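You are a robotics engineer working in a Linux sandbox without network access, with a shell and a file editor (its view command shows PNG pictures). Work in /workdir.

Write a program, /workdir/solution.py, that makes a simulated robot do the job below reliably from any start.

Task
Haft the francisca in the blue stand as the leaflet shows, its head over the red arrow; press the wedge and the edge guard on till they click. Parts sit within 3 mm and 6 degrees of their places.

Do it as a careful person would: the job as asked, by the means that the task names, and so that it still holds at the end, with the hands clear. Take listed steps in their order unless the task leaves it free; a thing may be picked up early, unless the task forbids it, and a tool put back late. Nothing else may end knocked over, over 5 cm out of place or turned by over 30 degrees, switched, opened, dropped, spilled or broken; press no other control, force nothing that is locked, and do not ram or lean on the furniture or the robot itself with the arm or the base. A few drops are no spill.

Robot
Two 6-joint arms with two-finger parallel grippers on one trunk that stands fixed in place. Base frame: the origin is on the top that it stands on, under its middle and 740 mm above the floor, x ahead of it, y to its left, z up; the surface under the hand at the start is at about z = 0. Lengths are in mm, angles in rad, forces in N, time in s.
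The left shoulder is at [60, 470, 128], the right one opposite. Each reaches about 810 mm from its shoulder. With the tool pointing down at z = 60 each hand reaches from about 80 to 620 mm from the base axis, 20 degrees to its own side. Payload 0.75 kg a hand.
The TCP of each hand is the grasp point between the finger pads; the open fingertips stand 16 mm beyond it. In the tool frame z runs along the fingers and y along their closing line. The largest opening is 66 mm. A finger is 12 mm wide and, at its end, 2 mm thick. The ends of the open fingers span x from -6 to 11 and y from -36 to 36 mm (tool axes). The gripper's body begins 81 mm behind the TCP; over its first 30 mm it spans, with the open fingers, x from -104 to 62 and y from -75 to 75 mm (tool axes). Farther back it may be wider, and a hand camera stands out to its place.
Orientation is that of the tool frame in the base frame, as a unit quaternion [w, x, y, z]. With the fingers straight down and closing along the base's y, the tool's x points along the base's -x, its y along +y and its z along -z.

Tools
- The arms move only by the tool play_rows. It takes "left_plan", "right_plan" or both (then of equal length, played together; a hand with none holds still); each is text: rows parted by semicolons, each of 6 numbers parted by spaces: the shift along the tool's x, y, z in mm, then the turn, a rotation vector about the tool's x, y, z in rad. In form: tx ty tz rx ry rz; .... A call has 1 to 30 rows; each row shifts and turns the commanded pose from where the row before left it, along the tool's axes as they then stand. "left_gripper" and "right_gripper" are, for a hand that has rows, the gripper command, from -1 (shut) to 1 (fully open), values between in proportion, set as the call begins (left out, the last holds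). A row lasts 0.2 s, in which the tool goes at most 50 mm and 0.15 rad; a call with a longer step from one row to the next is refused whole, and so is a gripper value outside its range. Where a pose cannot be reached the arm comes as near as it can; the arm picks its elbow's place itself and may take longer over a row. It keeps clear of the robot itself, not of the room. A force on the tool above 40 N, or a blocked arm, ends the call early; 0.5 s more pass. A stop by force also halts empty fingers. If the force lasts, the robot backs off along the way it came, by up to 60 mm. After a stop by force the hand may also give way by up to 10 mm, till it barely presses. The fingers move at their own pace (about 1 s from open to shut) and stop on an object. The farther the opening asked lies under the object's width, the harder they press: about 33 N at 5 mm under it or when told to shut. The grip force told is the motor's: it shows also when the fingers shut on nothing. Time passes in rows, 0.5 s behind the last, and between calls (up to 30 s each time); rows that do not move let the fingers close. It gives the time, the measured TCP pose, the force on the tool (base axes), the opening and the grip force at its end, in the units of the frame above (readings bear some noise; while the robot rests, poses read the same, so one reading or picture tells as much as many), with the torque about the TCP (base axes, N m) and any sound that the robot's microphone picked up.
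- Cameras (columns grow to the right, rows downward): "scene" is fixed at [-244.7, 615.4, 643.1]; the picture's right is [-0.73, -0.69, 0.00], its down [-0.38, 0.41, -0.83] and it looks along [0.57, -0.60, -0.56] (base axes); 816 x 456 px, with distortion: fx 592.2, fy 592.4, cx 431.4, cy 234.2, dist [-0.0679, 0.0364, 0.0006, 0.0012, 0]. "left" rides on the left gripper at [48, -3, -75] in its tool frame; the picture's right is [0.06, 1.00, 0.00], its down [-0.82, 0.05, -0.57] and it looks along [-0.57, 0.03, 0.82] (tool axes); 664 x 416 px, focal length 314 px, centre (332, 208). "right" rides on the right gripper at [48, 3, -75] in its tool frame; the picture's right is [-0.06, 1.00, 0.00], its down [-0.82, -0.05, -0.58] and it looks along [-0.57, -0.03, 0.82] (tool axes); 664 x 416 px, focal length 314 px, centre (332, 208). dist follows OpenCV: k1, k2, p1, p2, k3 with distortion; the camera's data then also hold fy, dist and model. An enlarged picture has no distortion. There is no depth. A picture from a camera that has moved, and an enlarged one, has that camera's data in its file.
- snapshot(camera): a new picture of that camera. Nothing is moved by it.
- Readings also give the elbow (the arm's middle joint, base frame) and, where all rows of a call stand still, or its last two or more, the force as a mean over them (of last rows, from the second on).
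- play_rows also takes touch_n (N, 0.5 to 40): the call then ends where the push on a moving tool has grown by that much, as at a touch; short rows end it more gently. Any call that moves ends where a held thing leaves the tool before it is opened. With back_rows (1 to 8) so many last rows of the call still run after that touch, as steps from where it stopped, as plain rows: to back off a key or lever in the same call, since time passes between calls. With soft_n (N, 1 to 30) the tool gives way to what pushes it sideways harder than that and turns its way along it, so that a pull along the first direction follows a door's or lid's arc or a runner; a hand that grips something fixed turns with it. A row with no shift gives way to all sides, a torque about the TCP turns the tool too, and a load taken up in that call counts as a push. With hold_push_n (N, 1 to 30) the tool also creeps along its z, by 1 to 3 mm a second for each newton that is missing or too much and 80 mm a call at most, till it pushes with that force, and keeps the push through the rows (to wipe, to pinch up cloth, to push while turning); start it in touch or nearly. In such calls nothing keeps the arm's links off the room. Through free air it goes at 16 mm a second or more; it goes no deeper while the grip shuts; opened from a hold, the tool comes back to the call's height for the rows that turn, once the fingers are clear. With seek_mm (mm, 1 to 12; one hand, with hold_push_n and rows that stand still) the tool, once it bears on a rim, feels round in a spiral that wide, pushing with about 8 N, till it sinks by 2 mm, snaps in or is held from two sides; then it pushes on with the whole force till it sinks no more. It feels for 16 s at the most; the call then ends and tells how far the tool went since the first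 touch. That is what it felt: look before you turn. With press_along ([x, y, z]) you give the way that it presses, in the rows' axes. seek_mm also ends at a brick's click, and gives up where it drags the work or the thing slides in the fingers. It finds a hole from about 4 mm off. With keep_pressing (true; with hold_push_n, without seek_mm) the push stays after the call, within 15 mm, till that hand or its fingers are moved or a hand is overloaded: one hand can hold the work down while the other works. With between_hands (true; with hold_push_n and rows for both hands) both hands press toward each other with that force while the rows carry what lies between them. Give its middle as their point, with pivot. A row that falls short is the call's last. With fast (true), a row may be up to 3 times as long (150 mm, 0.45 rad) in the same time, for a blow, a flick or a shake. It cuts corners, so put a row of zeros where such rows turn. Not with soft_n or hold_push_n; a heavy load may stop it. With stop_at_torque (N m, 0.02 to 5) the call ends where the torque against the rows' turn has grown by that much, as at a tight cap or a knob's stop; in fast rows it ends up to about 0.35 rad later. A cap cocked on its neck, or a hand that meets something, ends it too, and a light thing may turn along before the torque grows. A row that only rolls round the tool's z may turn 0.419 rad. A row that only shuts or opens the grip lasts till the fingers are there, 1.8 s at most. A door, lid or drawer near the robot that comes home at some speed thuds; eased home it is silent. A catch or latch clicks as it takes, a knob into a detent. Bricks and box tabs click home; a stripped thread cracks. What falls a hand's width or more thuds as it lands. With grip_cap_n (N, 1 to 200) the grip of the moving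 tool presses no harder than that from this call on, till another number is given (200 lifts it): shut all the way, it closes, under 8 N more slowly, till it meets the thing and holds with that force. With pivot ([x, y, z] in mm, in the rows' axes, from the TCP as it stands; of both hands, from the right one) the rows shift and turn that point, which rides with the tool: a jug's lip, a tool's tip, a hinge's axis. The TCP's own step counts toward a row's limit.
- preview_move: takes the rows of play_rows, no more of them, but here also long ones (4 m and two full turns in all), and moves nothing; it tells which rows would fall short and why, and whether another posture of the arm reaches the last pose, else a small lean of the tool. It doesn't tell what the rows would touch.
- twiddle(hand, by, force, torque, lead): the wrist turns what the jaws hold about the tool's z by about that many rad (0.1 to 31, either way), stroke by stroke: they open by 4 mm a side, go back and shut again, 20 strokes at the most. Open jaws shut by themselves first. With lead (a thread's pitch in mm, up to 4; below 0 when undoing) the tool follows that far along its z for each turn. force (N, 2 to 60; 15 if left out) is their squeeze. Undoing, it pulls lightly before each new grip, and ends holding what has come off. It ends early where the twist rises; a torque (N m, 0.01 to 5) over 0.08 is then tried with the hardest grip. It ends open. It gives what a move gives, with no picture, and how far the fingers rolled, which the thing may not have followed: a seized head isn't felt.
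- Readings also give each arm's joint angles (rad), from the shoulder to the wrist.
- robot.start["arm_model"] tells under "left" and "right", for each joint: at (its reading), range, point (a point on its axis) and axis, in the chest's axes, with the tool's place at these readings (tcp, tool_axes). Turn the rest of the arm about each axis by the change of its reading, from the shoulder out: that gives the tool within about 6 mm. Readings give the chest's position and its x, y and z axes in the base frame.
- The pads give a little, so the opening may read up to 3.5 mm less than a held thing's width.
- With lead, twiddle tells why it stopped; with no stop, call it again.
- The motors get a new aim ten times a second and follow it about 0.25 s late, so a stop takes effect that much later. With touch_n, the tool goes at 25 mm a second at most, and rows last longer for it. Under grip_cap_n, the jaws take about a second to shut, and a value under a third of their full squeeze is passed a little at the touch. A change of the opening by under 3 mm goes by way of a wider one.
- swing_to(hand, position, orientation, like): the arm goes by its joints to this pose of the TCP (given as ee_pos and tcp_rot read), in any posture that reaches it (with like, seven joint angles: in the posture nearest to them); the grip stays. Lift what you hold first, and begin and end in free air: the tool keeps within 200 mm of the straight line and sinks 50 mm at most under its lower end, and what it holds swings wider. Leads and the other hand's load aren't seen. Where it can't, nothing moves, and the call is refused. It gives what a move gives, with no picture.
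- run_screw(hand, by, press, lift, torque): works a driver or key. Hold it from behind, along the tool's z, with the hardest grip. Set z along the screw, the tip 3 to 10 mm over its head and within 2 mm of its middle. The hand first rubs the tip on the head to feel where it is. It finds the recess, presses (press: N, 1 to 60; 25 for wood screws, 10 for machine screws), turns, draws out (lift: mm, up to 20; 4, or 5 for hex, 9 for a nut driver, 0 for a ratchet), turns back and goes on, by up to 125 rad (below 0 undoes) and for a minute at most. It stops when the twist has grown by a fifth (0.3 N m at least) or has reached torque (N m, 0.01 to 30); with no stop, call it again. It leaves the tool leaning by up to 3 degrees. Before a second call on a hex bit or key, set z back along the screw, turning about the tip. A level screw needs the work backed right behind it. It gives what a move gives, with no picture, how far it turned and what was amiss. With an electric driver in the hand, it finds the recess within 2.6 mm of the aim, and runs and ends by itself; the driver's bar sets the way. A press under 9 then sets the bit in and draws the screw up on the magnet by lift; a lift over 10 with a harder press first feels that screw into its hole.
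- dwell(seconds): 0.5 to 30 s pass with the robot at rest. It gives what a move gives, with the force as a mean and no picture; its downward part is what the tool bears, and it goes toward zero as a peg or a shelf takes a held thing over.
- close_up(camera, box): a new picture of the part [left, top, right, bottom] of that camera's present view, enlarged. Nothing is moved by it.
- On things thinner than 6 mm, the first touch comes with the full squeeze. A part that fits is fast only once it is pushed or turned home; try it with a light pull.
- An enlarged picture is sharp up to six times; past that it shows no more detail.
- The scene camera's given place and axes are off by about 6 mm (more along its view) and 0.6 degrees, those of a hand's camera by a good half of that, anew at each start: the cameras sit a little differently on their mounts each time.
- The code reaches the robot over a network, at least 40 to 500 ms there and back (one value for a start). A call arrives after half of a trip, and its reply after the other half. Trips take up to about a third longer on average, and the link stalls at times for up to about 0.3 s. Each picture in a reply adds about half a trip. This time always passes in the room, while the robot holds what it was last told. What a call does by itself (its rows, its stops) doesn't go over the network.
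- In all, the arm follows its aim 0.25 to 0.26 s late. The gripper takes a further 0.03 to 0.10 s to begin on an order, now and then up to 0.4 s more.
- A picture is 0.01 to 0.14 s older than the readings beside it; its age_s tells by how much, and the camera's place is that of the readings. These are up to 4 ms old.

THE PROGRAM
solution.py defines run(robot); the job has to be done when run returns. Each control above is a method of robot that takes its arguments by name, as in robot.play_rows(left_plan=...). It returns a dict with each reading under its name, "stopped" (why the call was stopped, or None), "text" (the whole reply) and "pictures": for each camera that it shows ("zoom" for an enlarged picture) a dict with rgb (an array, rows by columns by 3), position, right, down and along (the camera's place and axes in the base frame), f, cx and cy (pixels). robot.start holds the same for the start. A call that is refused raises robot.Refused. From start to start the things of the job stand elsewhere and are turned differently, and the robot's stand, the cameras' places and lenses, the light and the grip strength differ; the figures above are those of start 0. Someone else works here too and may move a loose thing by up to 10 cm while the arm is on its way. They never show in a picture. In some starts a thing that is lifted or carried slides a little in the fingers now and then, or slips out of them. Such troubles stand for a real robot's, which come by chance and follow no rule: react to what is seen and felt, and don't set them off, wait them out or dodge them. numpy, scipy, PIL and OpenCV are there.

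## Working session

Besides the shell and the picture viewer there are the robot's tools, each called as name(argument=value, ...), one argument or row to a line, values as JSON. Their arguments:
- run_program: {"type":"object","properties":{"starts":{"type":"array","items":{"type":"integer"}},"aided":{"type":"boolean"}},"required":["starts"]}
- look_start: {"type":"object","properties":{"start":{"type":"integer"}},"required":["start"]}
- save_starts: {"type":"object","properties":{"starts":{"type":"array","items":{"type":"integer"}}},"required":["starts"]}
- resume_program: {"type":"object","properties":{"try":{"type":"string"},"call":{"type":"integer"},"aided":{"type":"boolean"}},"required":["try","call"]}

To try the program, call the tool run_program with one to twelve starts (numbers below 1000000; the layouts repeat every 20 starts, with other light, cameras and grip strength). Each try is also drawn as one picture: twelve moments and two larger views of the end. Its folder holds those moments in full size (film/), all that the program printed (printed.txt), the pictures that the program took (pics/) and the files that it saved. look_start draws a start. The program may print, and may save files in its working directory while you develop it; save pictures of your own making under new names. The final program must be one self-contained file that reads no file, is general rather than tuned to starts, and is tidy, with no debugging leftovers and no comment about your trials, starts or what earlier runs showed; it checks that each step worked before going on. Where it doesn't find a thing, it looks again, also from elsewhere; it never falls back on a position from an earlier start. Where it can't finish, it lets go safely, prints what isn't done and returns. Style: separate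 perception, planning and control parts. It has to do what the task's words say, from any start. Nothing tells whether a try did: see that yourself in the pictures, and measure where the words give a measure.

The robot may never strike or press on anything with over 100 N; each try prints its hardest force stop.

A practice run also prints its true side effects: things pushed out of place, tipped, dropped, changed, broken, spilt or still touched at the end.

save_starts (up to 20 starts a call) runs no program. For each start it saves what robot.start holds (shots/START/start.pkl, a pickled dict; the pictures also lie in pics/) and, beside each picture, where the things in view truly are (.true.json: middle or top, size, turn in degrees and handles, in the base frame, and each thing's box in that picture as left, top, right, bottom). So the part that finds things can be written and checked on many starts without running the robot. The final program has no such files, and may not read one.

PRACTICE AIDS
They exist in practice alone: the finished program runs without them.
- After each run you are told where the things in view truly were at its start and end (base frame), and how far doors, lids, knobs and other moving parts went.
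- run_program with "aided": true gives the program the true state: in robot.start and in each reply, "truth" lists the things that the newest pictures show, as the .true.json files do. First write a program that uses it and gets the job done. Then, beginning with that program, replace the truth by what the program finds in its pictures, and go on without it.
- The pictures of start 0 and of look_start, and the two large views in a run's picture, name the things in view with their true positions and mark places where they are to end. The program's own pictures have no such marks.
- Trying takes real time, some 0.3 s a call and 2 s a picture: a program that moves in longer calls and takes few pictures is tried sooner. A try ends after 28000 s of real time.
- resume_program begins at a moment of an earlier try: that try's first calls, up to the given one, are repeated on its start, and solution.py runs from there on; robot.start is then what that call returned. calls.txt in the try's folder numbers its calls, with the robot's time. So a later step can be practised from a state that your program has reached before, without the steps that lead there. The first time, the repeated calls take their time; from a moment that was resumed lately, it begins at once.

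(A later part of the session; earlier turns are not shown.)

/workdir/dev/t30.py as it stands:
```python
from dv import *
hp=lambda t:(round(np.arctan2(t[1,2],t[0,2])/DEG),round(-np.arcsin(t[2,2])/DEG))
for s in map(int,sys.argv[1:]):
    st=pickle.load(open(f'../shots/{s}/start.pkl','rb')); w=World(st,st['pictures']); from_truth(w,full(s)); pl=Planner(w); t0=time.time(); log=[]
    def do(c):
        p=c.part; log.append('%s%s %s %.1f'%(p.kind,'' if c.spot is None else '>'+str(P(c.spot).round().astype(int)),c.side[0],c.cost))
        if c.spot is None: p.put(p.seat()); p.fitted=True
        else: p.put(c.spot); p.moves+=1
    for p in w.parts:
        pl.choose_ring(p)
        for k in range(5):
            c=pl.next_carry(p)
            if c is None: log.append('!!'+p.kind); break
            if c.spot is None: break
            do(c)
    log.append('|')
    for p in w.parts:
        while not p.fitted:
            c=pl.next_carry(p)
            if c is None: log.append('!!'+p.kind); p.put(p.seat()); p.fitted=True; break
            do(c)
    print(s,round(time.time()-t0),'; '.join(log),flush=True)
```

```bash
cd /workdir/dev; cat src/l_survey.py src/m_handle.py
```

```text
class Survey:
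    """Moves the cameras about till the fixtures and the missing parts are found."""

    def __init__(self, world, eyes, arms):
        self.world, self.eyes, self.arms = world, eyes, arms
        self.finder, self.coverage, self.calibrated = None, None, False

    def find_fixtures(self):
        """Finds the stand and the leaflet with the scene camera, moving the arms out of its sight."""
        world, views = self.world, [self.eyes.view("scene").freeze(self.world.scene)]
        world.unknown = [UNSEEN_THINGS, UNSEEN_LEAFLET]
        for arm in self.arms.values():
            arm.anchor()
            arm.go(raised_tool(arm.state), 30.0)
        for swing in (0, -60 * DEG, 60 * DEG):
            for arm in self.arms.values():
                arm.park(swing)
            views.append(self.eyes.view("scene").freeze(world.scene))
            if find_stand(world, views) and find_leaflet(world, views):
                world.scene.expect(world.scene.t, 1.5, 0.2)
                return
        raise Trouble("the stand or the leaflet is not to be seen")

    def explore(self):
        """Finds the fixtures, calibrates the hands on them, and finds the loose parts."""
        world = self.world
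        self.find_fixtures()
        for part in world.parts:
            part.put(world.stand.t @ PLACES.get(part.kind, pose()), mm=[2, 2, 1], deg=4)
            part.known = part.kind in PLACES
        self.begin(world.stand.t[:3, 3] - 30 * X, 600)
        for side, arm in self.arms.items():
            located = 0
            for tools in calibration_tools(arm.state, world.stand.t):
                with contextlib.suppress(Trouble):
                    located += self.look(side, tools[arm_clearance(side, inverse(side, tools), OPEN, arm.obstacles()) > 25])
            if not located:
                raise Trouble("the %s hand's camera does not find the stand" % side)
        self.calibrated = True
        self.search()

    def find_again(self, part):
        """Looks for a part that is not where it was thought to be, at first near there."""
        self.world.unknown = [UNSEEN_THINGS]
        for arm in self.arms.values():
            arm.park()
        self.begin(part.t[:3, 3] * [1, 1, 0], 220)
        self.search()

    def begin(self, middle, radius):
        self.world.unknown = [UNSEEN_THINGS]
        self.finder, self.coverage = Finder(self.world), Coverage(self.world, middle, radius)
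        self.finder.wide.append(self.eyes.view("scene").freeze(self.world.scene))

    def look(self, side, tools):
        """Takes a view from the first of the tool poses that can be reached, and enlarges what it brings up."""
        make_room(self.arms, side)
        self.arms[side].travel(*tools[:4])
        view, finder = self.eyes.view(side), self.finder
        located = self.eyes.locate_hand(side, view)
        if located or self.arms[side].state.doubt < 0.8 * DEG:
            node = Node(view.t, 1.5, 0.4)
            finder.wide.append(view.freeze(node))
            self.coverage.mark(view, self.world.fixtures)
            for _, point, views in [sighting for sighting in finder.sightings() if view in sighting[2]][:6]:
                close = [other for other in finder.close if other.inside(other.project(point)[0], 90)]
                if len(close) < 3 and all(other.chain != view.chain for other in close) and view.project(point)[1] < 520:
                    finder.close.append(self.eyes.zoom(side, point[None], 60).freeze(node))
        return located

    def next_look(self, sighting):
        """A hand and its tool poses for a new view of a sighting, or else of the table where least is known."""
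        found = []
        for side, arm in self.arms.items():
            solids = self.world.solids()
            if sighting:
                _, point, views = sighting
                tools = viewpoints(arm.state, [point], solids, point - views[-1].t[:3, 3], None, (240, 300), range(61, 101, 13))
                found.append((len(tools), side, tools))
            else:
                tools, gain = self.coverage.tools(arm.state, solids)
                found.append((gain, side, tools))
        return max(found, key=first)[1:]

    def search(self):
        world, missing, visited = self.world, self.finder.missing(), []
        for count in range(24):
            left = self.finder.solve()
            if not self.finder.missing():
                break
            if count in (6, 15):
                self.coverage = Coverage(world, world.stand.t[:3, 3], 900)
            left = [s for s in left if sum(np.linalg.norm(s[1] - point) < 30 for point in visited) < 2 and count % 3 < 2]
            visited += [point for _, point, _ in left[:1]]
            with contextlib.suppress(Trouble):
                self.look(*self.next_look(left[0] if left else None))
        else:
            raise Trouble("cannot find the " + " and the ".join(part.kind for part in self.finder.missing()))
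        for part in missing:
            lay_flat(world, part)
        world.unknown, self.finder = [], None


class Handler:
    """Does one carry: picks the part up, takes it to its goal, lets go and checks the outcome."""

    def __init__(self, world, eyes, arms, planner, carry):
        self.world, self.eyes, self.arms, self.planner, self.carry = world, eyes, arms, planner, carry
        self.part, self.side, self.arm = carry.part, carry.side, arms[carry.side]
        self.pinch, self.watched, self.likeness, self.heard = carry.grasp, False, np.inf, len(world.sounds)
        self.picks = [(carry.side, carry.part.t @ carry.symmetry @ carry.grasp)]

    def run(self):
        make_room(self.arms, self.side)
        if self.pick():
            if self.carry.spot is None:
                self.fit()
            else:
                self.set_down()

    def solids(self):
        return self.world.solids([self.part])

    def lose(self, why):
        self.part.put(self.part.t)
        self.part.known = self.part.examined = False
        raise Trouble("the %s %s" % (self.part.kind, why))

    # Picking up

    def sight(self, view):
        """Measures the part where it lies in a view of the hand's own camera."""
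        part, before = self.part, self.arm.state.t
        fit = self.eyes.measure([view], [part], [part.node])
        if likeness(fit, part, self.world.bodies()) < 0.55 or fit.support(part) < 0.35:
            self.arm.state.node.t = before
            self.lose("is not where it was thought to be")
        self.eyes.learn(fit)

    def examine(self):
        """Looks at a tube end on, since from the side it can hardly be told how its oval is turned."""
        part = self.part
        end = max(apply(part.t, np.outer((1, -1), Z) * part.mesh.high), key=lambda point: point[2])
        tools = viewpoints(self.arm.state, [end], self.world.solids(), along=part.t[:3, 2], ranges=(150, 190, 240))
        self.arm.travel(*tools[:6])
        view = self.eyes.zoom(self.side, apply(part.t, part.mesh.v), 25)
        upright = abs(part.t[2, 2]) > np.cos(DEG)
        part.put(part.t, mm=[3, 3, 0.5 if upright else 2], deg=[0.5, 0.5, 12] if upright else 8)
        best_guess([view], part, rolls(part), self.world.bodies())
        self.sight(view)
        part.put(part.t, mm=[2, 2, 0.5 if upright else 2], deg=[0.5, 0.5, 0.8] if upright else 1.5)
        part.examined = True

    def pick(self):
        """Takes the part and lifts it. Returns False where a close look calls for another plan."""
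        part, arm, carry = self.part, self.arm, self.carry
        part.relabel(carry.symmetry)
        start, solids = part.t, self.planner.solids_at_turn(part) if carry.spot is None else self.solids()

        def as_planned():
            return distance(start, part.t)[1] < 20 * DEG and carry.pick_room(part.t, solids)[0] > 3.5

        arm.grip(carry.opening)
        if part.kind in TUBES and not part.examined:
            self.examine()
            if not as_planned():
                return False
        arm.travel(carry.pick_corners(part.t)[0])
        self.sight(self.eyes.view(self.side))
        if not as_planned():
            return False
        if distance(arm.state.t, carry.pick_corners(part.t)[0])[0] > 6:
            arm.go(carry.pick_corners(part.t)[0])
        arm.go(part.t @ carry.grasp @ pose(-22 * Z))
        self.sight(self.eyes.view(self.side))
        self.take()
        arm.go(shifted(arm.state.t, (carry.back + 20) * Z), 5.0 if part.kind in PLACES else 10.0, free=False)
        self.check_hold([self.eyes.view(self.side)])
        return True

    def take(self):
        part, arm, carry = self.part, self.arm, self.carry
        tool, part.examined = part.t @ self.pinch, False
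        arm.go(tool @ pose(-8 * Z), 10.0)
        arm.go(tool, 6.0)
        arm.settle(tool, 1.2, 2)
        arm.grip(0)
        if not max(carry.width - 5, SHUT) < arm.state.width < carry.width + (2 if part.kind in TUBES else 5):
            self.lose("is not between the fingers as it should be")
        arm.state.hold(part)
        carry.grasp = inv(part.node.t)

    def check_hold(self, views):
        """Finds how the part lies in the fingers, looking farther afield unless it shows as well as before."""
        part, others, single = self.part, self.world.bodies(), len(views) == 1
        score = likeness(Fit(views, [part], [part.node], (5, 2.5, 1.2), others), part, others)
        if score < (0.7 if single else self.likeness - 0.06):
            score = best_guess(views, part, slips(part, self.arm.state.t), others, favour=0.15 if single else 0.03)
        self.likeness, self.carry.grasp = np.inf if single else score, inv(part.node.t)
        if score < 0.35:
            raise Trouble("the %s cannot be made out in the fingers" % part.kind)

    # Setting down

    def set_down(self):
        """Puts the part on the carry's spot, or on another one if the grasp does not suit that."""
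        part, arm, carry = self.part, self.arm, self.carry
        for _ in range(3):
            suits = carry.spot is not None and carry.place_room(self.solids())[0] > 3
            if not suits and not self.planner.find_spot(carry):
                raise Trouble("there is no spot for the " + part.kind)
            if distance(arm.state.t, carry.tool(carry.hover))[0] < 12:
                break
            arm.travel(carry.tool(carry.hover))
            self.check_hold([self.eyes.view(self.side)])
        arm.go(carry.tool(8), 10.0)
        self.press(4.0, -1, -15)
        self.release()
        part.put(carry.spot, mm=[3, 3, 1], deg=[0.5, 0.5, 3])
        part.moves += 1
        self.sight(self.eyes.view(self.side))

    def press(self, lag, start, end):
        """Goes on in short steps, toward the goal and past it, till the part lags this far behind, strays or clicks."""
        for short in np.arange(start, end, -4.0):
            self.arm.follow([self.carry.tool(short)], 3.0, free=False)
            reached, off, _ = self.carry.miss()
            if reached - short > lag or off > 8 or self.clicked():
                return

    def clicked(self):
        sounds = [sound for sound in self.world.sounds[self.heard:] if sound in ("snap", "pop")]
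        return self.part.kind in CLICKING and sounds[-1:] == ["snap"]

    def release(self):
        with contextlib.suppress(Trouble):
            self.arm.relax()
        self.arm.state.let_go()
        self.back_off(max(self.arm.state.width, self.carry.width - 1) + 11)

    def back_off(self, opening):
        self.arm.grip(opening)
        self.arm.go(self.arm.state.t @ pose(-self.carry.back * Z), 12.0)

    # Fitting

    def watch(self):
        """Brings the other hand's camera to where it sees the part's way in from another side."""
        carry, other = self.carry, self.arms[OTHER[self.side]]
        sights = [carry.mouth(carry.goal(gate)).mean(0) for gate in carry.gates]
        ghosts = [solid for tool in [*line(carry.tool(carry.hover), carry.tool(0), 60), carry.place_corners()[-1]]
                  for solid in arm_solids(self.side, tool, OPEN / 2)]
        tools = viewpoints(other.state, sights, self.solids() + ghosts, along=carry.tool(0)[:3, 1])
        with contextlib.suppress(Trouble):
            other.travel(*tools[:6])
            self.watched = True
            self.eyes.locate_hand(other.side, self.eyes.view(other.side))

    def views(self, points):
        camera = OTHER[self.side] if self.watched else "scene"
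        return [self.eyes.view(self.side), self.eyes.zoom(camera, points, 30)]

    def measure(self, gate):
        """Measures the part in the fingers against the things that it goes on."""
        part, carry = self.part, self.carry
        views = self.views(np.vstack([carry.mouth(carry.goal(gate + d)) for d in (-20, 30)]))
        bodies = [part] + self.world.fitted_parts()
        self.eyes.measure(views, bodies[1:], [])
        self.check_hold(views)
        self.eyes.learn(self.eyes.measure(views, bodies, [body.node for body in bodies]))
        if part.kind == "guard" and spine_evidence(part, views[1:]) < -0.5:
            part.relabel(HALF_TURNS[2])
        carry.grasp = inv(part.node.t)
        self.check_room()

    def check_room(self):
        if self.carry.choose_lean(self.solids()) < 2:
            raise Trouble("the %s does not lie in the fingers as it should" % self.part.kind)

    def align(self, gate):
        """Holds the part just before an opening, and corrects it till it is seen to be in line."""
        carry = self.carry
        for _ in range(4):
            tool = carry.tool(gate + 14)
            self.arm.go(tool, 8.0)
            self.measure(gate)
            shift, turn = distance(tool, carry.tool(gate + 14))
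            if shift < 3 and turn < 3 * DEG:
                break
        for count, short in enumerate((9, 5, 12, 8, 4, 10, 6, 3)):
            _, off, turn = carry.miss()
            if off < 1.0 + 0.2 * count and turn < (2 + 0.3 * count) * DEG:
                return
            self.arm.go(carry.tool(gate + short), 5.0)
        raise Trouble("the %s cannot be brought in line" % self.part.kind)

    def advance(self, end, speed):
        """Moves the part along its way in. Where it catches, it is moved round a little under a light push.

        Returns whether it got to the end."""
        arm, carry = self.arm, self.carry
        start = carry.miss()[0]
        for short in np.linspace(start, end, int(abs(start - end) / 45) + 2)[1:]:
            arm.go(carry.tool(short), speed, free=False)
            if carry.miss()[0] - short > 7:
                tool, out = carry.tool(short), carry.goal(1)[:3, 3] - carry.goal(0)[:3, 3]
                circle = turn_onto(Z, out) @ rot_z(np.arange(17) * np.pi / 4) @ X
                arm.follow(shifted(tool, circle.reshape(-1, 3) * np.r_[np.linspace(1.5, 4, 16), 0][:, None]), 1.5, free=False)
            if carry.miss()[0] - short > 7:
                return False
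        return True

    def enter(self):
        """Threads the part through its openings, and tells whether it got to just short of its seat."""
        for gate in self.carry.gates:
            if gate != self.carry.gates[0] and not self.advance(gate + 22, 12.0):
                return False
            for _ in range(3):
                self.align(gate)
                if self.advance(max(gate - 12, 10), 4.0):
                    break
            else:
                return False
        return self.part.kind in CLICKING or self.advance(7, 12.0)

    def withdraw(self):
        short, off, _ = self.carry.miss()
        if short < self.carry.hover - 10 and off < 15:
            self.arm.go(shifted(self.arm.state.t, self.carry.goal(self.carry.hover)[:3, 3] - self.carry.goal(short)[:3, 3]),
                        8.0, free=False)

    def press_home(self, effort):
        """Presses the part onto its seat, and tells whether it got there."""
        if self.part.kind in CLICKING:
            self.press(16 + 8 * effort, -1, -45)
            return self.clicked()
        self.press(4 + 4 * effort, -1, -25)
        return True

    def straighten(self):
        """Swings the head to where it belongs, by the guard that is fast on it."""
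        head = self.part.base
        if self.part.kind == "guard" and abs(head.twist()) > 1.5 * DEG:
            head.node.t = head.node.prior = head.node.t @ pose(rot=rot_z(-head.twist()))
            self.arm.go(self.carry.tool(0), 4.0, free=False)

    def inspect(self):
        """Measures the part on its base, and tells whether it is there at all."""
        part, bodies = self.part, [self.part] + self.world.fitted_parts()
        views = self.views(apply(part.seat(), part.mesh.v))
        part.mount()
        self.eyes.measure(views, bodies[1:], [])
        best_guess(views, part, misfits(part), bodies, favour=0.05)
        if part.kind == "guard":
            part.base.node.t = part.base.node.t @ part.node.prior @ inv(part.home)
            part.mount()
        fit = self.eyes.measure(views, bodies, [body.node for body in bodies])
        if likeness(fit, part, bodies) > 0.55:
            self.eyes.learn(fit)
            return True
        part.mount()
        return self.clicked()

    def sits(self, leeway):
        part, short = self.part, self.carry.miss()[0]
        if part.kind in CLICKING:
            return self.clicked() and (part.kind == "wedge" or abs(part.base.twist()) < (2.5 + leeway) * DEG)
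        return abs(short) < 2 + leeway / 2 and abs(part.twist()) < ((4 if part.kind in TUBES else 2.5) + leeway) * DEG

    def verify(self):
        """Checks that the part sits as it should, and takes it again to set it right if it does not."""
        part, carry = self.part, self.carry
        for count in range(4):
            if not self.inspect():
                self.lose("is not to be seen in its place")
            if self.sits(count):
                return part.accept()
            if count < 3:
                self.arm.travel(part.t @ self.pinch @ pose(-carry.back * Z))
                self.take()
                if not self.clicked():
                    self.arm.go(carry.tool(max(carry.miss()[0], 0) + 4), 4.0, free=False)
                    self.advance(5, 6.0)
                    self.press_home(count + 1)
                self.straighten()
                self.release()
        part.fitted = self.clicked()
        raise Trouble("the %s does not go home" % part.kind)

    def fit(self):
        self.check_room()
        self.withdraw()
        self.arm.travel(self.carry.tool(self.carry.hover))
        self.watch()
        for effort in range(3):
            if self.enter() and self.press_home(effort):
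                self.straighten()
                self.release()
                return self.verify()
            self.withdraw()
        raise Trouble("the %s catches on its way in" % self.part.kind)

    # After trouble

    def recover(self):
        """Leaves the hand empty and clear, with the part put down, fitted after all, or noted as missing."""
        part, arm, carry = self.part, self.arm, self.carry
        part.failed_picks += self.picks
        self.picks = []
        if arm.state.held:
            arm.grip(0)
        if arm.state.held and arm.state.width >= SHUT and not self.clicked():
            if carry.spot is None:
                self.withdraw()
            make_room(self.arms, self.side)
            self.set_down()
        elif arm.state.held:
            in_line = carry.spot is None and carry.miss()[1] < 15
            self.release()
            part.known = False
            if in_line:
                self.verify()
        elif distance(arm.state.t, part.t @ self.pinch)[0] < carry.back - 10:
            self.back_off(carry.opening)

    def abandon(self):
        """As a last resort, lowers the part straight down till it rests on something and lets go."""
        part, height = self.part, apply(self.part.t, self.part.mesh.v)[:, 2].min()
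        if self.arm.state.held:
            self.carry.spot = shifted(part.t, -height * Z)
            with contextlib.suppress(Trouble):
                self.press(4.0, height, -15)
            self.release()
            part.known = False
```

```bash
cd /workdir/dev; cat src/n_job.py; (timeout 560 python3 t30.py 0 1 2 3 4 5 6 7 8 9 > a.txt 2>&1 &) ; timeout 560 python3 t30.py 10 11 12 13 14 15 16 17 18 19 > b.txt 2>&1; sleep 5; cat a.txt b.txt
```

```text
# ======================================================================================
# The job
# ======================================================================================

class Job:
    """Takes the parts in the leaflet's order, till all are fitted or the troubles are too many."""

    MOST_CARRIES, MOST_TROUBLES, MOST_REPEATS = 40, 16, 4

    def __init__(self, robot):
        reading = robot.dwell(seconds=1.0)
        pictures = {side: robot.snapshot(camera=side)["pictures"][side] for side in HANDS}
        self.world = world = World(reading, {**pictures, "scene": robot.start["pictures"]["scene"]})
        self.eyes, self.arms = Eyes(robot, world), {side: Arm(robot, world, side) for side in HANDS}
        self.survey, self.planner = Survey(world, self.eyes, self.arms), Planner(world)
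        self.prepared, self.troubles = False, collections.Counter()
        for side in HANDS:
            self.eyes.find_mount(side, self.eyes.view(side, pictures[side]))

    def pending(self):
        return [part for part in self.world.parts if not part.fitted]

    def attempt(self, action):
        """Does a step, and tells whether it worked. Whatever goes wrong, the robot must still be made safe."""
        try:
            action()
        except Exception as trouble:
            print("Trouble:", trouble)
            self.troubles[str(trouble)] += 1
            return False
        return True

    def next_carry(self):
        """At first the moves that clear the way for any part, then those for the part whose turn it is."""
        for part in [] if self.prepared else self.pending():
            self.planner.choose_ring(part)
            carry = self.planner.next_carry(part)
            if carry and carry.spot is not None:
                return carry
        self.prepared, part = True, self.pending()[0]
        self.planner.choose_ring(part)
        carry = self.planner.next_carry(part)
        if not carry:
            part.known = False
            raise Trouble("no hand can take the %s from where it lies" % part.kind)
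        return carry

    def advance(self):
        """Finds what is missing and does one carry, which ends with empty hands."""
        if not self.survey.calibrated:
            self.survey.explore()
        for part in self.pending():
            if not part.known:
                self.survey.find_again(part)
        handler = Handler(self.world, self.eyes, self.arms, self.planner, self.next_carry())
        for action in (handler.run, handler.recover, handler.recover, handler.abandon):
            if self.attempt(action):
                break

    def assemble(self):
        for _ in range(self.MOST_CARRIES):
            counts = self.troubles.values()
            if not self.pending() or sum(counts) >= self.MOST_TROUBLES or max(counts, default=0) >= self.MOST_REPEATS:
                break
            self.attempt(self.advance)

    def finish(self):
        """Takes the hands away and tells what is left to do."""
        for side in HANDS:
            self.attempt(functools.partial(make_room, self.arms, side))
        left = [part.kind for part in self.world.parts
                if not part.fitted or part.kind in ("haft", "head") and abs(part.twist()) > 6 * DEG]
        print("Not done: " + ", ".join(left) if left else "The francisca is hafted.")


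def run(robot):
    job = Job(robot)
    job.assemble()
    job.finish()
0 14 |; haft r 1.0; ring r 3.9; grip l 0.4; ring l 4.0; collar l 0.2; head r 0.0; wedge r 1.0; guard r 0.0
1 11 collar>[140 140  14] l 0.2; |; haft l 0.8; ring l 5.3; grip l 0.2; ring l 4.0; collar l 0.3; head r 0.4; wedge r 1.4; guard r 0.4
2 12 |; haft l 0.8; ring l 3.9; grip l 0.9; ring l 4.1; collar l 0.2; head r 0.7; wedge r 1.8; guard r 0.0
3 13 |; haft r 2.1; ring r 3.7; grip r 0.3; ring r 3.1; collar l 0.3; head r 0.1; wedge r 1.2; guard r 3.1
4 18 collar>[ 440 -260   14] r 0.2; ring>[ 40 140   7] l 4.3; |; haft l 1.0; ring r 3.9; grip r 0.2; ring l 2.8; collar r 0.6; head r 0.4; wedge r 1.4; guard r 0.0
5 8 |; haft l 0.8; ring l 3.5; grip r 0.2; ring l 3.7; collar l 0.6; head r 0.4; wedge r 1.4; guard r 0.0
6 11 grip>[ 500 -440   45] r 2.0; |; haft r 1.0; ring r 2.2; grip r 0.2; ring l 3.5; collar l 0.5; head r 0.0; wedge r 1.0; guard r 0.0
7 16 ring>[ 340 -160    7] l 5.2; |; haft r 3.1; ring r 4.1; grip l 1.2; ring r 2.1; collar r 0.2; head r 0.0; wedge r 1.2; guard r 0.0
8 10 |; haft r 1.6; ring l 5.1; grip l 1.5; ring l 4.2; collar l 1.2; head r 0.0; wedge r 1.2; guard r 0.0
9 12 |; haft l 1.0; ring r 2.3; grip l 1.2; ring l 3.5; collar l 0.8; head r 0.4; wedge r 1.4; guard r 0.0
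10 17 |; haft r 1.6; ring l 3.2; grip l 1.7; ring l 3.2; collar l 1.0; head r 0.0; wedge r 1.2; guard r 2.0
11 13 grip>[ 60 160  45] l 0.4; |; haft l 0.8; ring l 3.6; grip l 0.6; ring r 1.9; collar l 0.3; head r 0.7; wedge r 1.8; guard r 2.1
12 12 |; haft l 1.0; ring l 4.6; grip l 0.8; ring l 2.7; collar l 0.4; head r 0.4; wedge r 1.4; guard r 0.0
13 12 grip>[ 80 140  45] l 3.5; |; haft r 1.0; ring r 2.0; grip l 0.2; ring l 2.6; collar l 0.8; head r 0.0; wedge r 1.0; guard r 0.0
14 9 |; haft l 0.8; ring l 3.7; grip l 0.8; ring l 2.2; collar r 0.7; head r 0.4; wedge r 1.0; guard r 0.0
15 11 |; haft l 1.0; ring l 4.4; grip l 3.0; ring l 4.2; collar l 1.3; head r 0.7; wedge r 1.4; guard r 0.0
16 29 ring>[ 380 -220    7] r 2.1; grip>[ 40 200  45] l 2.7; collar>[ 380 -320   14] r 2.3; |; haft r 1.6; ring r 4.2; grip r 1.3; ring r 4.9; collar r 0.5; head r 0.0; wedge r 1.2; guard r 0.0
17 11 |; haft l 0.8; ring l 2.0; grip r 0.0; ring l 2.4; collar l 0.8; head r 0.7; wedge r 1.8; guard r 0.0
18 8 |; haft l 0.8; ring l 3.2; grip l 1.0; ring r 2.2; collar l 0.6; head r 0.4; wedge r 1.2; guard r 0.0
19 8 guard>[ 120 -140   49] r 3.6; |; haft l 0.8; ring l 4.2; grip l 0.2; ring r 3.1; collar l 0.5; head r 0.7; wedge l 3.4; guard r 0.2
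```

run_program(
  starts=[44,46],
  aided=true,
)

```text
start 44: the program ran to its end; ended at 795 s after 390 calls; force stops 0; side effects: none; picture: runs/032_start44/film.png
truly, at the start (base frame, mm): short hickory haft middle [145.0, 4.0, 25.0], turned 0.0 degrees; brass grip ring middle [367.0, -36.0, 7.0], turned -82.0 degrees; leather grip middle [448.0, 18.0, 45.0], turned -118.0 degrees; brass grip ring middle [353.0, 249.0, 14.0], turned -84.0 degrees; copper collar middle [356.0, -93.0, 14.0], turned 52.0 degrees; blunt francisca head middle [300.0, -274.0, 73.0], turned 91.0 degrees; walnut wedge middle [214.0, -225.0, 32.0], turned -90.0 degrees; red leather edge guard middle [240.0, -391.0, 22.0], turned 68.0 degrees; leaflet middle [490.0, 281.0, 133.0], turned -90.0 degrees
truly, at the end (base frame, mm): short hickory haft middle [265.0, 28.0, 112.0], turned 90.0 degrees; brass grip ring middle [265.0, 28.0, 135.0], turned -91.0 degrees; leather grip middle [265.0, 28.0, 83.0], turned -88.0 degrees; brass grip ring middle [265.0, 29.0, 31.0], turned -90.0 degrees; copper collar middle [265.0, 26.0, 205.0], turned -94.0 degrees; blunt francisca head middle [265.0, -24.0, 257.0], turned 88.0 degrees; walnut wedge middle [265.0, 25.0, 265.0], turned -90.0 degrees; red leather edge guard middle [265.0, -91.0, 254.0], turned 96.0 degrees; leaflet middle [490.0, 281.0, 133.0], turned -90.0 degrees
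The francisca is hafted.
calls 390 real 1097 cpu 146

start 46: the program ran to its end; ended at 521 s after 233 calls; force stops 0; side effects: none; picture: runs/032_start46/film.png
truly, at the start (base frame, mm): short hickory haft middle [195.0, -46.0, 25.0], turned 0.0 degrees; brass grip ring middle [322.0, -76.0, 15.0], turned 121.0 degrees; leather grip middle [428.0, 16.0, 15.0], turned 99.0 degrees; brass grip ring middle [268.0, 78.0, 7.0], turned 1.0 degrees; copper collar middle [63.0, 89.0, 14.0], turned 4.0 degrees; blunt francisca head middle [350.0, -324.0, 73.0], turned 91.0 degrees; walnut wedge middle [264.0, -275.0, 32.0], turned -90.0 degrees; red leather edge guard middle [483.0, -117.0, 14.0], turned -74.0 degrees; leaflet middle [545.0, 307.0, 133.0], turned -95.0 degrees
truly, at the end (base frame, mm): short hickory haft middle [315.0, -20.0, 112.0], turned 88.0 degrees; brass grip ring middle [315.0, -20.0, 31.0], turned 85.0 degrees; leather grip middle [428.0, 16.0, 15.0], turned 99.0 degrees; brass grip ring middle [82.0, -119.0, 7.0], turned -137.0 degrees; copper collar middle [63.0, 89.0, 14.0], turned 4.0 degrees; blunt francisca head middle [350.0, -324.0, 73.0], turned 91.0 degrees; walnut wedge middle [264.0, -275.0, 32.0], turned -90.0 degrees; red leather edge guard middle [502.0, -435.0, 14.0], turned -180.0 degrees; leaflet middle [545.0, 307.0, 133.0], turned -95.0 degrees
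Trouble: the left arm was stopped: stopped in row 10 (left hand): the held thing left the tool; the commanded pose is now the measured one
Trouble: no hand can take the grip from where it lies
Trouble: no hand can take the grip from where it lies
Trouble: the grip is not where it was thought to be
Trouble: no hand can take the grip from where it lies
Trouble: no hand can take the grip from where it lies
Not done: grip, ring, collar, head, wedge, guard
calls 233 real 750 cpu 195
```

```bash
cd /workdir/runs/032_start46; cat dev.txt | cut -c1-220 | head -150; cat printed.txt | tail -5
```

```text
STATE 1 call 3
  travel left [229. 401. 331.] err 1.5 call 9
  travel right [ 230. -400.  330.] err 0.2 call 10
  travel left [252.  39. 257.] err 1.7 call 13
  locate left True [-1.1 -4.9 -4.7  4.1 -0.7  1.4]
  travel left [140.  12. 216.] err 0.8 call 19
  locate left True [ 0.6  2.2 -0.2 -0.1  0.1  0.1]
  travel left [323. 169. 186.] err 0.3 call 25
  locate left True [-0.4 -1.2 -0.4 -0.3 -0.1  0.1]
  travel left [275. 170. 266.] err 1.2 call 31
  locate left True [-0.4  0.3  0.4  0.1  0.1  0. ]
  travel left [229. 399. 330.] err 1.2 call 35
  travel right [275. -58. 172.] err 0.7 call 36
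  locate right True [-2.8 -1.3  0.9  3.9 -1.   3.8]
  travel right [146. -62. 218.] err 0.4 call 38
  locate right True [-0.3  0.2 -0.1  0.3 -0.2  0.1]
  travel right [ 326. -209.  188.] err 1.1 call 40
  locate right True [ 1.2  0.8  0.2  0.1  0.2 -0. ]
  travel right [ 282. -213.  266.] err 0.9 call 42
  locate right True [-0.8 -0.7 -0.8 -0.1  0.2 -0. ]
  identify 7 [428.  12.  16.] 4 True
  identify 8 [ 488. -119.    6.] 4 True
  identify 6 [267.  78.   6.] 4 True
  identify 6 [324. -76.  16.] 4 True
  identify 7 [358. 141.   6.] 3 False
  identify 7 [377. 104.   6.] 4 False
  identify 7 [58. 85.  6.] 2 True
 found 
    ring [319.5 -76.6  15. ] E[-2.5 -0.6  0. ] y-1 t0/0 
    grip [428.1  10.6  14. ] E[ 0.1 -5.4 -1. ] y-1 t90/90 
    ring [268.1  76.    7. ] E[ 0.1 -2.   0. ] y-1 t0/0 
    collar [62.6 87.8 14. ] E[-0.4 -1.2  0. ] y-1 t0/0 
    guard [ 483.5 -122.2   13.4] E[ 0.5 -5.2 -0.5] y0 t0/0 stand [314.9 -22.9  -0. ] call 43
CARRY ring left cost 3.0 spot [  80. -120.    7.] w 29 open 51 back 50 grasp [ 4.8 -0.  13.1] call 43 t None
  travel right [ 229. -399.  330.] err 1.7 call 44
  travel left [264.  79.  83.] err 0.7 call 46
   fit 1 ring [0.62] E[ 0.5 -1.8  1.6] y-1 t0/0 L 0.90 arm 1.8/0.2
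  travel left [283.  76.  71.] err 0.6 call 48
   fit 2 ring [0.71] E[ 0.8 -2.1  1.7] y-1 t0/0 L 1.03 arm 2.1/0.4
   fit 3 ring [0.67] E[ 0.7 -2.   1.6] y-1 t1/0 L 0.97 arm 0.2/0.1
  take [ 0.3 -0.1  0.1  0.1 -0.2  0.1] width 29.1
  !! TROUBLE the left arm was stopped: stopped in row 10 (left hand): the held thing left the tool; the commanded pose is now the measured one call 55
  !! TROUBLE the ring has slipped out of the fingers call 57
STATE 2 call 59
  travel left [229. 400. 331.] err 1.6 call 61
  travel right [176. -68. 300.] err 4.6 call 64
  locate right True [ 0.8 -0.4 -0.2 -0.1 -0.   0.1]
  travel right [ 229. -398.  332.] err 3.0 call 67
  travel left [297. 208. 182.] err 1.4 call 68
  locate left True [-1.  -0.7  0.8 -0.  -0.1 -0. ]
  identify 6 [268.  78.   6.] 2 True
 found 
    ring [319.5 -76.6  15. ] E[-2.5 -0.6  0. ] y-1 t0/0 
    grip [428.1  10.6  14. ] E[ 0.1 -5.4 -1. ] y-1 t90/90 
    ring [266.7  80.6   7. ] E[ 0.7 -1.4  0. ] y-0 t0/0 
    collar [62.6 87.8 14. ] E[-0.4 -1.2  0. ] y-1 t0/0 
    guard [ 483.5 -122.2   13.4] E[ 0.5 -5.2 -0.5] y0 t0/0 stand [314.9 -22.9  -0. ] call 70
CARRY ring left cost 3.0 spot [  80. -120.    7.] w 29 open 51 back 50 grasp [ 4.8 -0.  13.1] call 70 t None
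  travel left [269.  84.  83.] err 0.3 call 72
   fit 4 ring [0.79] E[ 1.2 -2.   1.2] y-1 t0/0 L 1.07 arm 1.9/0.3
  travel left [255.  79.  72.] err 1.6 call 74
   fit 5 ring [0.77] E[ 1.5 -2.1  1. ] y-1 t0/0 L 1.09 arm 1.3/0.3
   fit 6 ring [0.74] E[ 1.4 -2.   1.2] y-0 t1/0 L 1.05 arm 0.4/0.2
  take [ 0.7 -0.1  0.3  0.1 -0.  -0.1] width 29.1
   hold 7 0.99 [2.5 0.  0.6 0.2 0.8 0.3] 29.1 E[ 2.  -2.5  2. ] y-1 t1/0
  travel left [  80. -119.   59.] err 1.2 call 84
   hold 8 0.95 [-0.   0.  -1.5 -0.8  0.5 -2.6] 28.6 E[-1.4 -2.4  1.8] y2 t1/1
  press 2 short 1.4 off 1.8 turn 0.5 [  0.3 -10.9  10.5] []
   fit 9 ring [0.81] E[-1.4 -2.3  0.6] y-1 t0/0 L 1.13 arm 0.5/0.1
STATE 3 call 92
CARRY guard right cost 0.0 spot [ 500.  -440.    13.4] w 15 open 37 back 50 grasp [2.1 0.  8.5] call 92 t None
  travel left [231. 401. 331.] err 1.6 call 93
  travel right [ 482. -124.   70.] err 5.7 call 96
   fit 10 guard [0.88] E[-1.  -3.1 -0.5] y-0 t0/0 L 1.21 arm 1.0/0.1
   fit 11 guard [0.89] E[-0.8 -2.8 -0.5] y0 t0/0 L 1.22 arm 0.3/0.0
  take [ 0.5  0.6  1.1 -0.2  0.1 -0.1] width 14.2
   hold 12 1.08 [ 0.5  0.4  0.1 -0.1  0.5  0. ] 14.2 E[-0.8 -0.9 -0. ] y-0 t1/0
  travel right [ 500. -437.   60.] err 3.0 call 105
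   hold 13 1.0 [ 1.3  0.3 -1.4  0.2 -0.9  0.1] 14.2 E[-0.3 -5.1  0.5] y-0 t1/1
  press 2 short 1.4 off 1.2 turn 0.4 [-1.3  1.9 14.2] []
   fit 14 guard [0.78] E[-2.5 -4.8 -0.8] y-0 t0/0 L 1.10 arm 0.7/0.1
STATE 4 call 113
CARRY haft right cost 1.0 spot None w 30 open 52 back 50 grasp [ -1.8  -6.7 149.2] call 113 t None
  travel right [194. -60.  78.] err 4.2 call 115
   fit 15 haft [0.83] E[-0.3 -1.9 -0.2] y-0 t90/90 L 1.12 arm 0.8/0.1
   fit 16 haft [0.81] E[-0.2 -1.8  0.1] y-0 t90/90 L 1.07 arm 0.2/0.1
  take [-2.  -0.8 -0.2  0.3 -0.4 -0.2] width 28.3
   hold 17 0.96 [-0.4 -0.9  0.9 -0.5 -0.3 -0.3] 28.3 E[-0.4 -1.5 -0.1] y-0 t90/90
  travel right [304. -19. 191.] err 4.2 call 125
  travel left [352. 125.  58.] err 0.5 call 126
  locate left True [-0.6 -0.  -0.2 -0.2 -0.1 -0.1]
   hold  0.99 [-0.2 -0.5  0.7  0.1 -0.  -0.3] 28.0 E[-0.7 -1.8 -0. ] y-1 t0/0
   fit 18 haft [0.77 0.68] E[-0.9 -1.8 -0.1] y-0 t1/0 L 0.99 arm 0.0/0.0 0.4/0.1
  measure gate 60.0 short 74.9 off 2.9 turn 0.6 lean 0
  aligned 5 short 63.8 off 0.4 turn 0.4
  advance 48.0 True short 47.7 off 0.3 turn 0.2 [0.4 0.1 1.5]
  advance 7 True short 6.4 off 0.5 turn 0.1 [1.4 1.6 2.3]
  press 2 short 0.2 off 2.1 turn 0.7 [-1.   3.2  6. ] []
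   fit 19 haft [0.84 0.68] E[-0.2 -2.8 -0.5] y-0 t0/0 L 1.02 arm 0.1/0.0 0.1/0.0
  inspect True short -0.5 off 0.2 turn 0.4 twists [0.4]
STATE 5 call 141
CARRY ring right cost 2.2 spot None w 29 open 51 back 50 grasp [ 3.8 -0.  11.1] call 141 t None
  travel left [230. 401. 330.] err 1.4 call 142
  travel right [ 379. -135.  152.] err 3.3 call 145
   fit 20 ring [0.73] E[ 0.6 -3.8  1.5] y-0 t0/0 L 0.90 arm 0.7/0.1
  travel right [ 343. -116.   56.] err 4.0 call 147
   fit 21 ring [0.62] E[ 0.8 -4.9  0.6] y-0 t1/0 L 0.78 arm 0.8/0.2
   fit 22 ring [0.61] E[ 0.9 -5.5  0.6] y-1 t1/0 L 0.81 arm 0.2/0.1
  take [ 0.8  1.1  0.6  0.1 -0.1 -0.3] width 28.9
   hold 23 1.04 [ 0.8 -1.  -1.2 -0.4  1.3 -0. ] 28.7 E[ 1.4 -5.5  1. ] y5 t0/0
  travel right [312. -23. 316.] err 4.0 call 157
  travel left [127.  23. 331.] err 1.7 call 158
  locate left True [ 0.   0.4 -0.1 -0.1 -0.  -0. ]
   hold  0.88 [-2.5 -0.2 -0.7  0.5 -1.  -0. ] 28.7 E[-0.4 -2.8 -0.3] y5 t2/1
   fit 24 ring [0.66 0.56] E[-1.1 -2.5  0.5] y5 t2/1 haft [0.58 0.67] E[-0.8 -2.6  0.3] y-0 t0/0 L 0.89 arm 0.7/0.1 1.1/0.2
  measure gate 244.0 short 256.1 off 5.2 turn 1.7 lean 0
  aligned 4 short 252.1 off 0.5 turn 0.3
  advance 232.0 True short 233.5 off 0.4 turn 0.1 [-0.7  1.   4. ]
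  advance 189.5 True short 189.8 off 0.8 turn 0.1 [-0.4  0.7  2.9]
   hold  0.92 [-0.5  0.  -0.1  1.2 -0.2 -0.2] 28.7 E[-1.  -2.2  0.8] y5 t1/1
   fit 25 ring [0.67 0.63] E[-0.8 -2.   0.9] y5 t1/1 haft [0.57 0.71] E[-0.5 -2.8  0.4] y0 t0/0 L 0.92 arm 0.6/0.1 0.3/0.1
  measure gate 167.5 short 182.5 off 1.7 turn 1.3 lean 0
  aligned 5 short 174.2 off 1.4 turn 0.3
  advance 155.5 True short 161.0 off 2.1 turn 0.8 [0.6 0.2 5.8]
  advance 7 True short 10.7 off 0.6 turn 0.3 [-0.8 -2.8  7.5]
  press 1 short 4.1 off 0.6 turn 0.2 [-0.8 -3.5  7.8] []
   fit 26 ring [0.66 0.  ] E[-0.5 -4.4  0.5] y3 t1/0 haft [0.72 0.8 ] E[-0.6 -4.1  0.6] y2 t0/0 L 0.93 arm 1.4/0.2 0.2/0.0
  inspect True short -0.1 off 0.2 turn 1.5 twists [ 0.3 -1.4]
STATE 6 call 181
  !! TROUBLE no hand can take the grip from where it lies call 181
STATE 7 call 181
  travel left [231. 400. 332.] err 1.9 call 182
  travel right [ 231. -399.  332.] err 2.6 call 183
  travel left [319. 140. 300.] err 0.9 call 186
  locate left True [ 0.1  0.  -0.2 -0.  -0.  -0. ]
  travel left [430. 141. 181.] err 2.2 call 189
  locate left True [ 0.   0.3  0.6  0.1 -0.1  0.1]
  identify 7 [428.   9.  11.] 2 True
 found 
    grip [427.6  13.6  17.2] E[-0.4 -2.4  2.2] y-1 t90/90 
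    ring [  80.6 -121.3    7.6] E[-1.4 -2.3  0.6] y-1 t0/0 
    collar [62.6 87.8 14. ] E[-0.4 -1.2  0. ] y-1 t0/0 
    guard [ 499.5 -439.8   13.1] E[-2.5 -4.8 -0.8] y-0 t0/0 stand [314.9 -22.9  -0. ] call 191
CARRY grip left cost 4.2 spot None w 37 open 59 back 28 grasp [-0.8 -2.9  3.5] call 191 t None
  travel left [337.  94.  61.] err 1.8 call 193
   fit 27 grip [0.67] E[-0.3 -3.9 -0.4] y-1 t90/90 L 0.94 arm 1.1/0.4
STATE 8 call 194
  !! TROUBLE no hand can take the grip from where it lies call 194
STATE 9 call 194
  travel left [229. 400. 330.] err 1.2 call 195
Trouble: the grip is not where it was thought to be
Trouble: no hand can take the grip from where it lies
Trouble: no hand can take the grip from where it lies
Not done: grip, ring, collar, head, wedge, guard
calls 233 real 750 cpu 195
```

View /workdir/runs/032_start46/film.png

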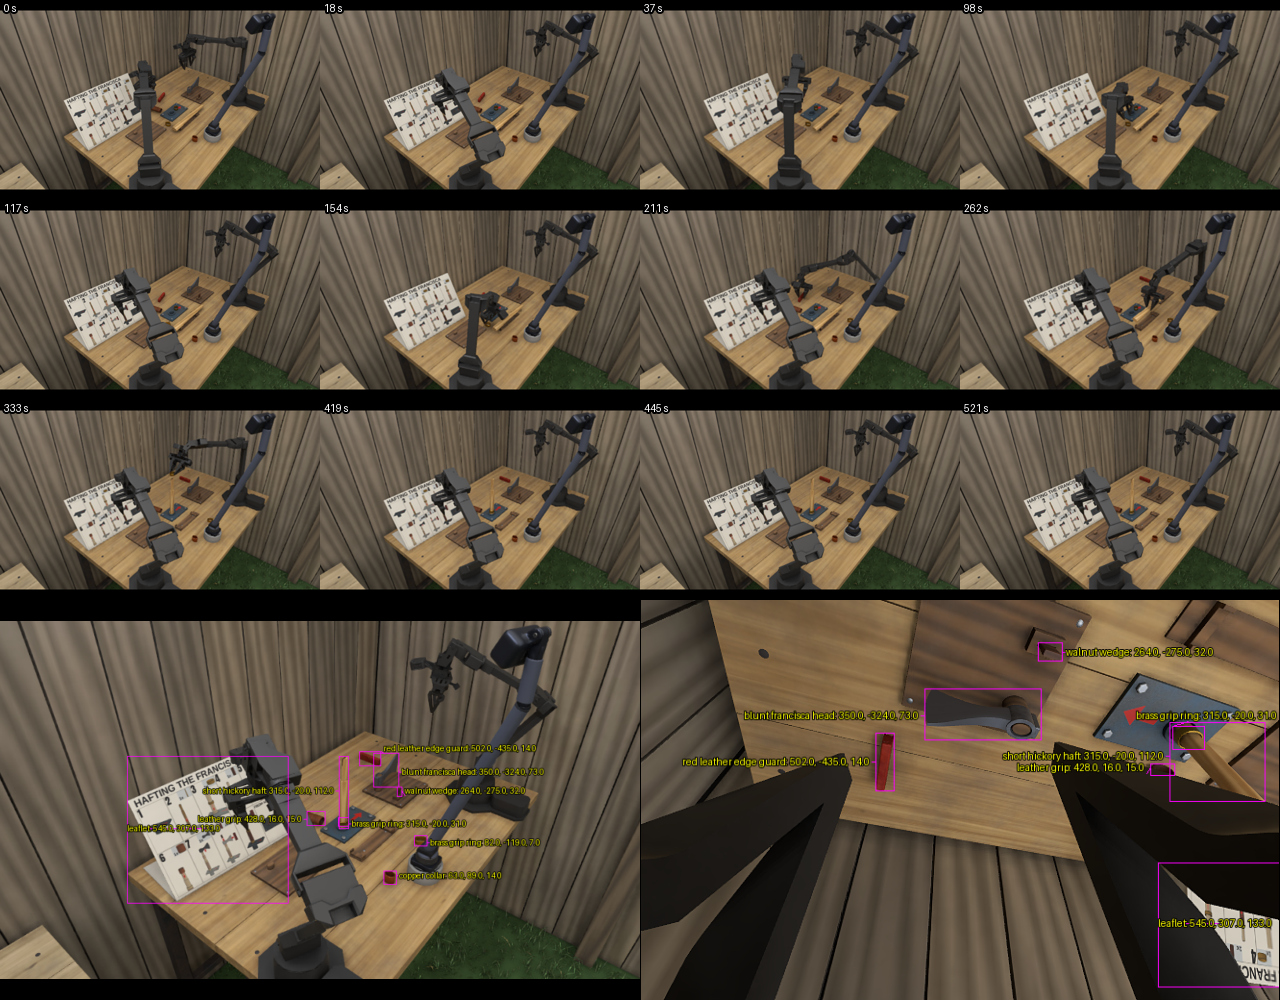

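```bash
cd /workdir/runs/032_start46; tail -n +150 dev.txt | cut -c1-200 | grep -vE "travel|locate"; echo ------; grep -E "CARRY|TROUBLE|inspect|press|E\[.*t[0-9]+/[0-9]+ *$" ../032_start44/dev.txt | grep -v "hold" | cut -c1-200; cat /workdir/dev/dv.py
```

```text
  identify 7 [427.   5.   6.] 2 True
 found 
    grip [429.   18.4  22.1] E[1.  2.4 7.1] y-1 t90/90 
    ring [  80.6 -121.3    7.6] E[-1.4 -2.3  0.6] y-1 t0/0 
    collar [62.6 87.8 14. ] E[-0.4 -1.2  0. ] y-1 t0/0 
    guard [ 499.5 -439.8   13.1] E[-2.5 -4.8 -0.8] y-0 t0/0 stand [314.9 -22.9  -0. ] call 204
CARRY grip left cost 2.1 spot None w 37 open 59 back 28 grasp [-0.8 -2.9  3.5] call 204 t None
   fit 28 grip [0.13] E[ 1.4  0.6 -2.7] y-0 t85/90 L 0.32 arm 0.8/0.1
  !! TROUBLE the grip is not where it was thought to be call 207
STATE 10 call 207
  identify 7 [429.   4.   6.] 2 True
 found 
    grip [427.6  13.3  17.6] E[-0.4 -2.7  2.6] y-1 t90/90 
    ring [  80.6 -121.3    7.6] E[-1.4 -2.3  0.6] y-1 t0/0 
    collar [62.6 87.8 14. ] E[-0.4 -1.2  0. ] y-1 t0/0 
    guard [ 499.5 -439.8   13.1] E[-2.5 -4.8 -0.8] y-0 t0/0 stand [314.9 -22.9  -0. ] call 216
CARRY grip left cost 5.6 spot None w 37 open 59 back 28 grasp [-0.8 -2.9  3.5] call 216 t None
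   fit 29 grip [0.66] E[-0.4 -3.7 -0.3] y-1 t90/90 L 0.94 arm 0.8/0.4
STATE 11 call 219
  !! TROUBLE no hand can take the grip from where it lies call 219
STATE 12 call 219
  identify 7 [429.   4.   6.] 2 True
 found 
    grip [427.8  13.1  17.1] E[-0.2 -2.9  2.1] y-1 t90/90 
    ring [  80.6 -121.3    7.6] E[-1.4 -2.3  0.6] y-1 t0/0 
    collar [62.6 87.8 14. ] E[-0.4 -1.2  0. ] y-1 t0/0 
    guard [ 499.5 -439.8   13.1] E[-2.5 -4.8 -0.8] y-0 t0/0 stand [314.9 -22.9  -0. ] call 228
CARRY grip left cost 5.8 spot None w 37 open 59 back 28 grasp [-0.8 -2.9  3.5] call 228 t None
   fit 30 grip [0.81] E[ 1.1 -5.1 -1.3] y-1 t90/90 L 1.13 arm 0.2/0.0
STATE 13 call 231
  !! TROUBLE no hand can take the grip from where it lies call 231
------
    ring [363.3 -30.2   7. ] E[-3.7  5.8  0. ] y-1 t0/0 
    grip [446.7  22.4  45. ] E[-1.3  4.4  0. ] y0 t0/0 
    ring [349.5 251.5  14.5] E[-3.5  2.5  0.5] y3 t30/31 
    collar [355.9 -90.8  14. ] E[-0.1  2.2  0. ] y0 t0/0 
CARRY haft left cost 1.0 spot None w 30 open 52 back 50 grasp [ -1.3  -5.  154.7] call 45 t None
  press 2 short 0.4 off 1.6 turn 0.6 [-2.6 -0.1  7.4] []
  inspect True short -0.3 off 0.8 turn 0.7 twists [-0.2]
CARRY ring left cost 0.7 spot None w 37 open 59 back 50 grasp [-1.  -3.7 11.1] call 76 t None
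CARRY ring left cost 4.6 spot None w 37 open 48 back 28 grasp [ 0.  -4.7 11.9] call 81 t None
  press 2 short 0.4 off 0.4 turn 0.5 [-3.2 10.   9. ] []
  inspect True short 0.1 off 0.2 turn 1.5 twists [-0.2  0.4]
CARRY grip right cost 0.2 spot None w 30 open 52 back 50 grasp [1.3 0.3 4.4] call 119 t None
  press 3 short -2.0 off 1.6 turn 0.8 [ 0.7 -0.6  7.7] []
  inspect True short 0.9 off 1.1 turn 1.0 twists [0.  0.4 0.9]
CARRY ring right cost 4.4 spot None w 30 open 52 back 50 grasp [ 3.1 -0.8 12.6] call 165 t None
  press 2 short -0.6 off 1.2 turn 2.4 [-0.3  0.3  5.6] []
  inspect True short -0.1 off 0.8 turn 3.9 twists [-0.1  0.4  0.5 -3.4]
CARRY collar right cost 0.6 spot None w 33 open 55 back 50 grasp [ 0.5 -1.7  9.7] call 205 t None
  press 5 short -1.1 off 3.1 turn 1.9 [-0.5  3.  14.8] []
  inspect True short -0.8 off 0.3 turn 2.9 twists [-1.   0.4  0.9 -3.4 -2.8]
CARRY head right cost 0.4 spot None w 12 open 34 back 50 grasp [54.   0.  27.6] call 285 t None
  press 2 short 1.1 off 2.8 turn 1.4 [3.3 5.  8.2] []
  inspect True short 0.2 off 0.3 turn 1.8 twists [ 0.1  0.4  0.9 -3.4 -2.8 -0.1]
CARRY wedge right cost 1.3 spot None w 6 open 28 back 50 grasp [ 7.5  0.  41.5] call 319 t None
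  press 3 short -0.0 off 3.0 turn 1.8 [-2.2 -3.2  6. ] ['snap']
  inspect True short -0.4 off 0.1 turn 0.1 twists [-0.3  0.4  0.9 -3.4 -2.8  0.2 -0.1]
CARRY guard right cost 0.0 spot None w 15 open 37 back 50 grasp [3.5 0.  8. ] call 350 t None
  press 2 short -5.0 off 3.3 turn 0.4 [-4.7 -8.4  1.4] ['snap', 'snap']
  inspect True short 0.9 off 0.8 turn 1.0 twists [-0.   0.4  0.9 -3.4 -2.9  0.5 -0.  -0.9]
"""dev helpers"""
from lib import *
import lib,time
KIND={'haft':'haft','ring':'ring','grip':'grip','collar':'collar','head':'head','wedge':'wedge','guard':'guard'}
def part(w,k): return [p for p in w.parts if p.kind==k][0]
def from_truth(w,T):
    h=[t for t in T if 'haft' in t['name']][0]['centre']; w.stand.t=pose(np.array(h)+[120,26,-25])
    for k in PLACES: part(w,k).put(w.stand.t@PLACES[k],mm=2,deg=4)
    rings=[w.parts[1],w.parts[3]]
    for t in T:
        k=t['name'].split()[-1]
        if k=='leaflet': w.leaflet=Body(LEAFLET,Node(pose(t['centre'][:2]+[0],rot_z(t['yaw']*DEG))))
        elif k not in PLACES:
            p=rings.pop(0) if k=='ring' else part(w,k); p.put(pose(t['centre'],rot_z(t['yaw']*DEG)@rot_x(t['tilt']*DEG)),mm=2,deg=4)
class Rec:
    """records calls for replay"""
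    def __init__(s,robot):
        s.r=robot; s.start=robot.start; s.Refused=robot.Refused; s.f=open('log.pkl','wb'); s.n=0; s.put('start',{},robot.start)
    def put(s,n,k,r):
        d=dict(r); d['pictures']={c:{**{a:b for a,b in p.items() if a!='rgb'},'png':cv2.imencode('.png',p['rgb'])[1]} for c,p in d.get('pictures',{}).items()}
        pickle.dump((n,k,d),s.f); s.f.flush(); s.last=r
    def __getattr__(s,n):
        def f(**k):
            r=getattr(s.r,n)(**k); s.n+=1; s.put(n,k,r); return r
        return f
def readlog(path):
    f=open(path,'rb'); L=[]
    while True:
        try: n,k,d=pickle.load(f)
        except EOFError: return L
        L.append((n,k,d))
def withrgb(d):
    d=dict(d); d['pictures']={c:{**p,'rgb':cv2.imdecode(p['png'],1)} for c,p in d['pictures'].items()}; return d
def save(name,im): cv2.imwrite(name+'.png',im[:,:,::-1])
def P(t): return np.r_[t[:3,3].round(1)]
def G(a,b): g=gap(a,b); return np.r_[g[:3],g[3:]/DEG].round(1)

def full(s):
    """union of the things listed beside the three start pictures"""
    T=[]
    for c in ('scene','left','right'):
        for t in json.load(open(f'/workdir/shots/{s%20}/pics/000_{c}.true.json'))['things']:
            if not any(t['name']==u['name'] and t['centre']==u['centre'] for u in T): T.append(t)
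    return T
def layout_of(T):
    key=lambda T:{t['name']:t['centre'] for t in T if 'ring' not in t['name']}
    a=key(T); return min(range(20),key=lambda s: np.mean([np.abs(np.array(a[k])-v).sum() for k,v in key(full(s)).items() if k in a]))
def alltruth(T): return full(layout_of(T))
def loadviews(run):
    w,out,T=pickle.load(open(f'/workdir/runs/{run}/views.pkl','rb'))
    for t,v in out: v.smooth=cv2.GaussianBlur(v.rgb.astype(np.float32),(0,0),0.8)
    for p in w.parts: p.mesh=MESHES[p.kind]; p.paint=p.mesh.paint[0]
    return w,out,T
```

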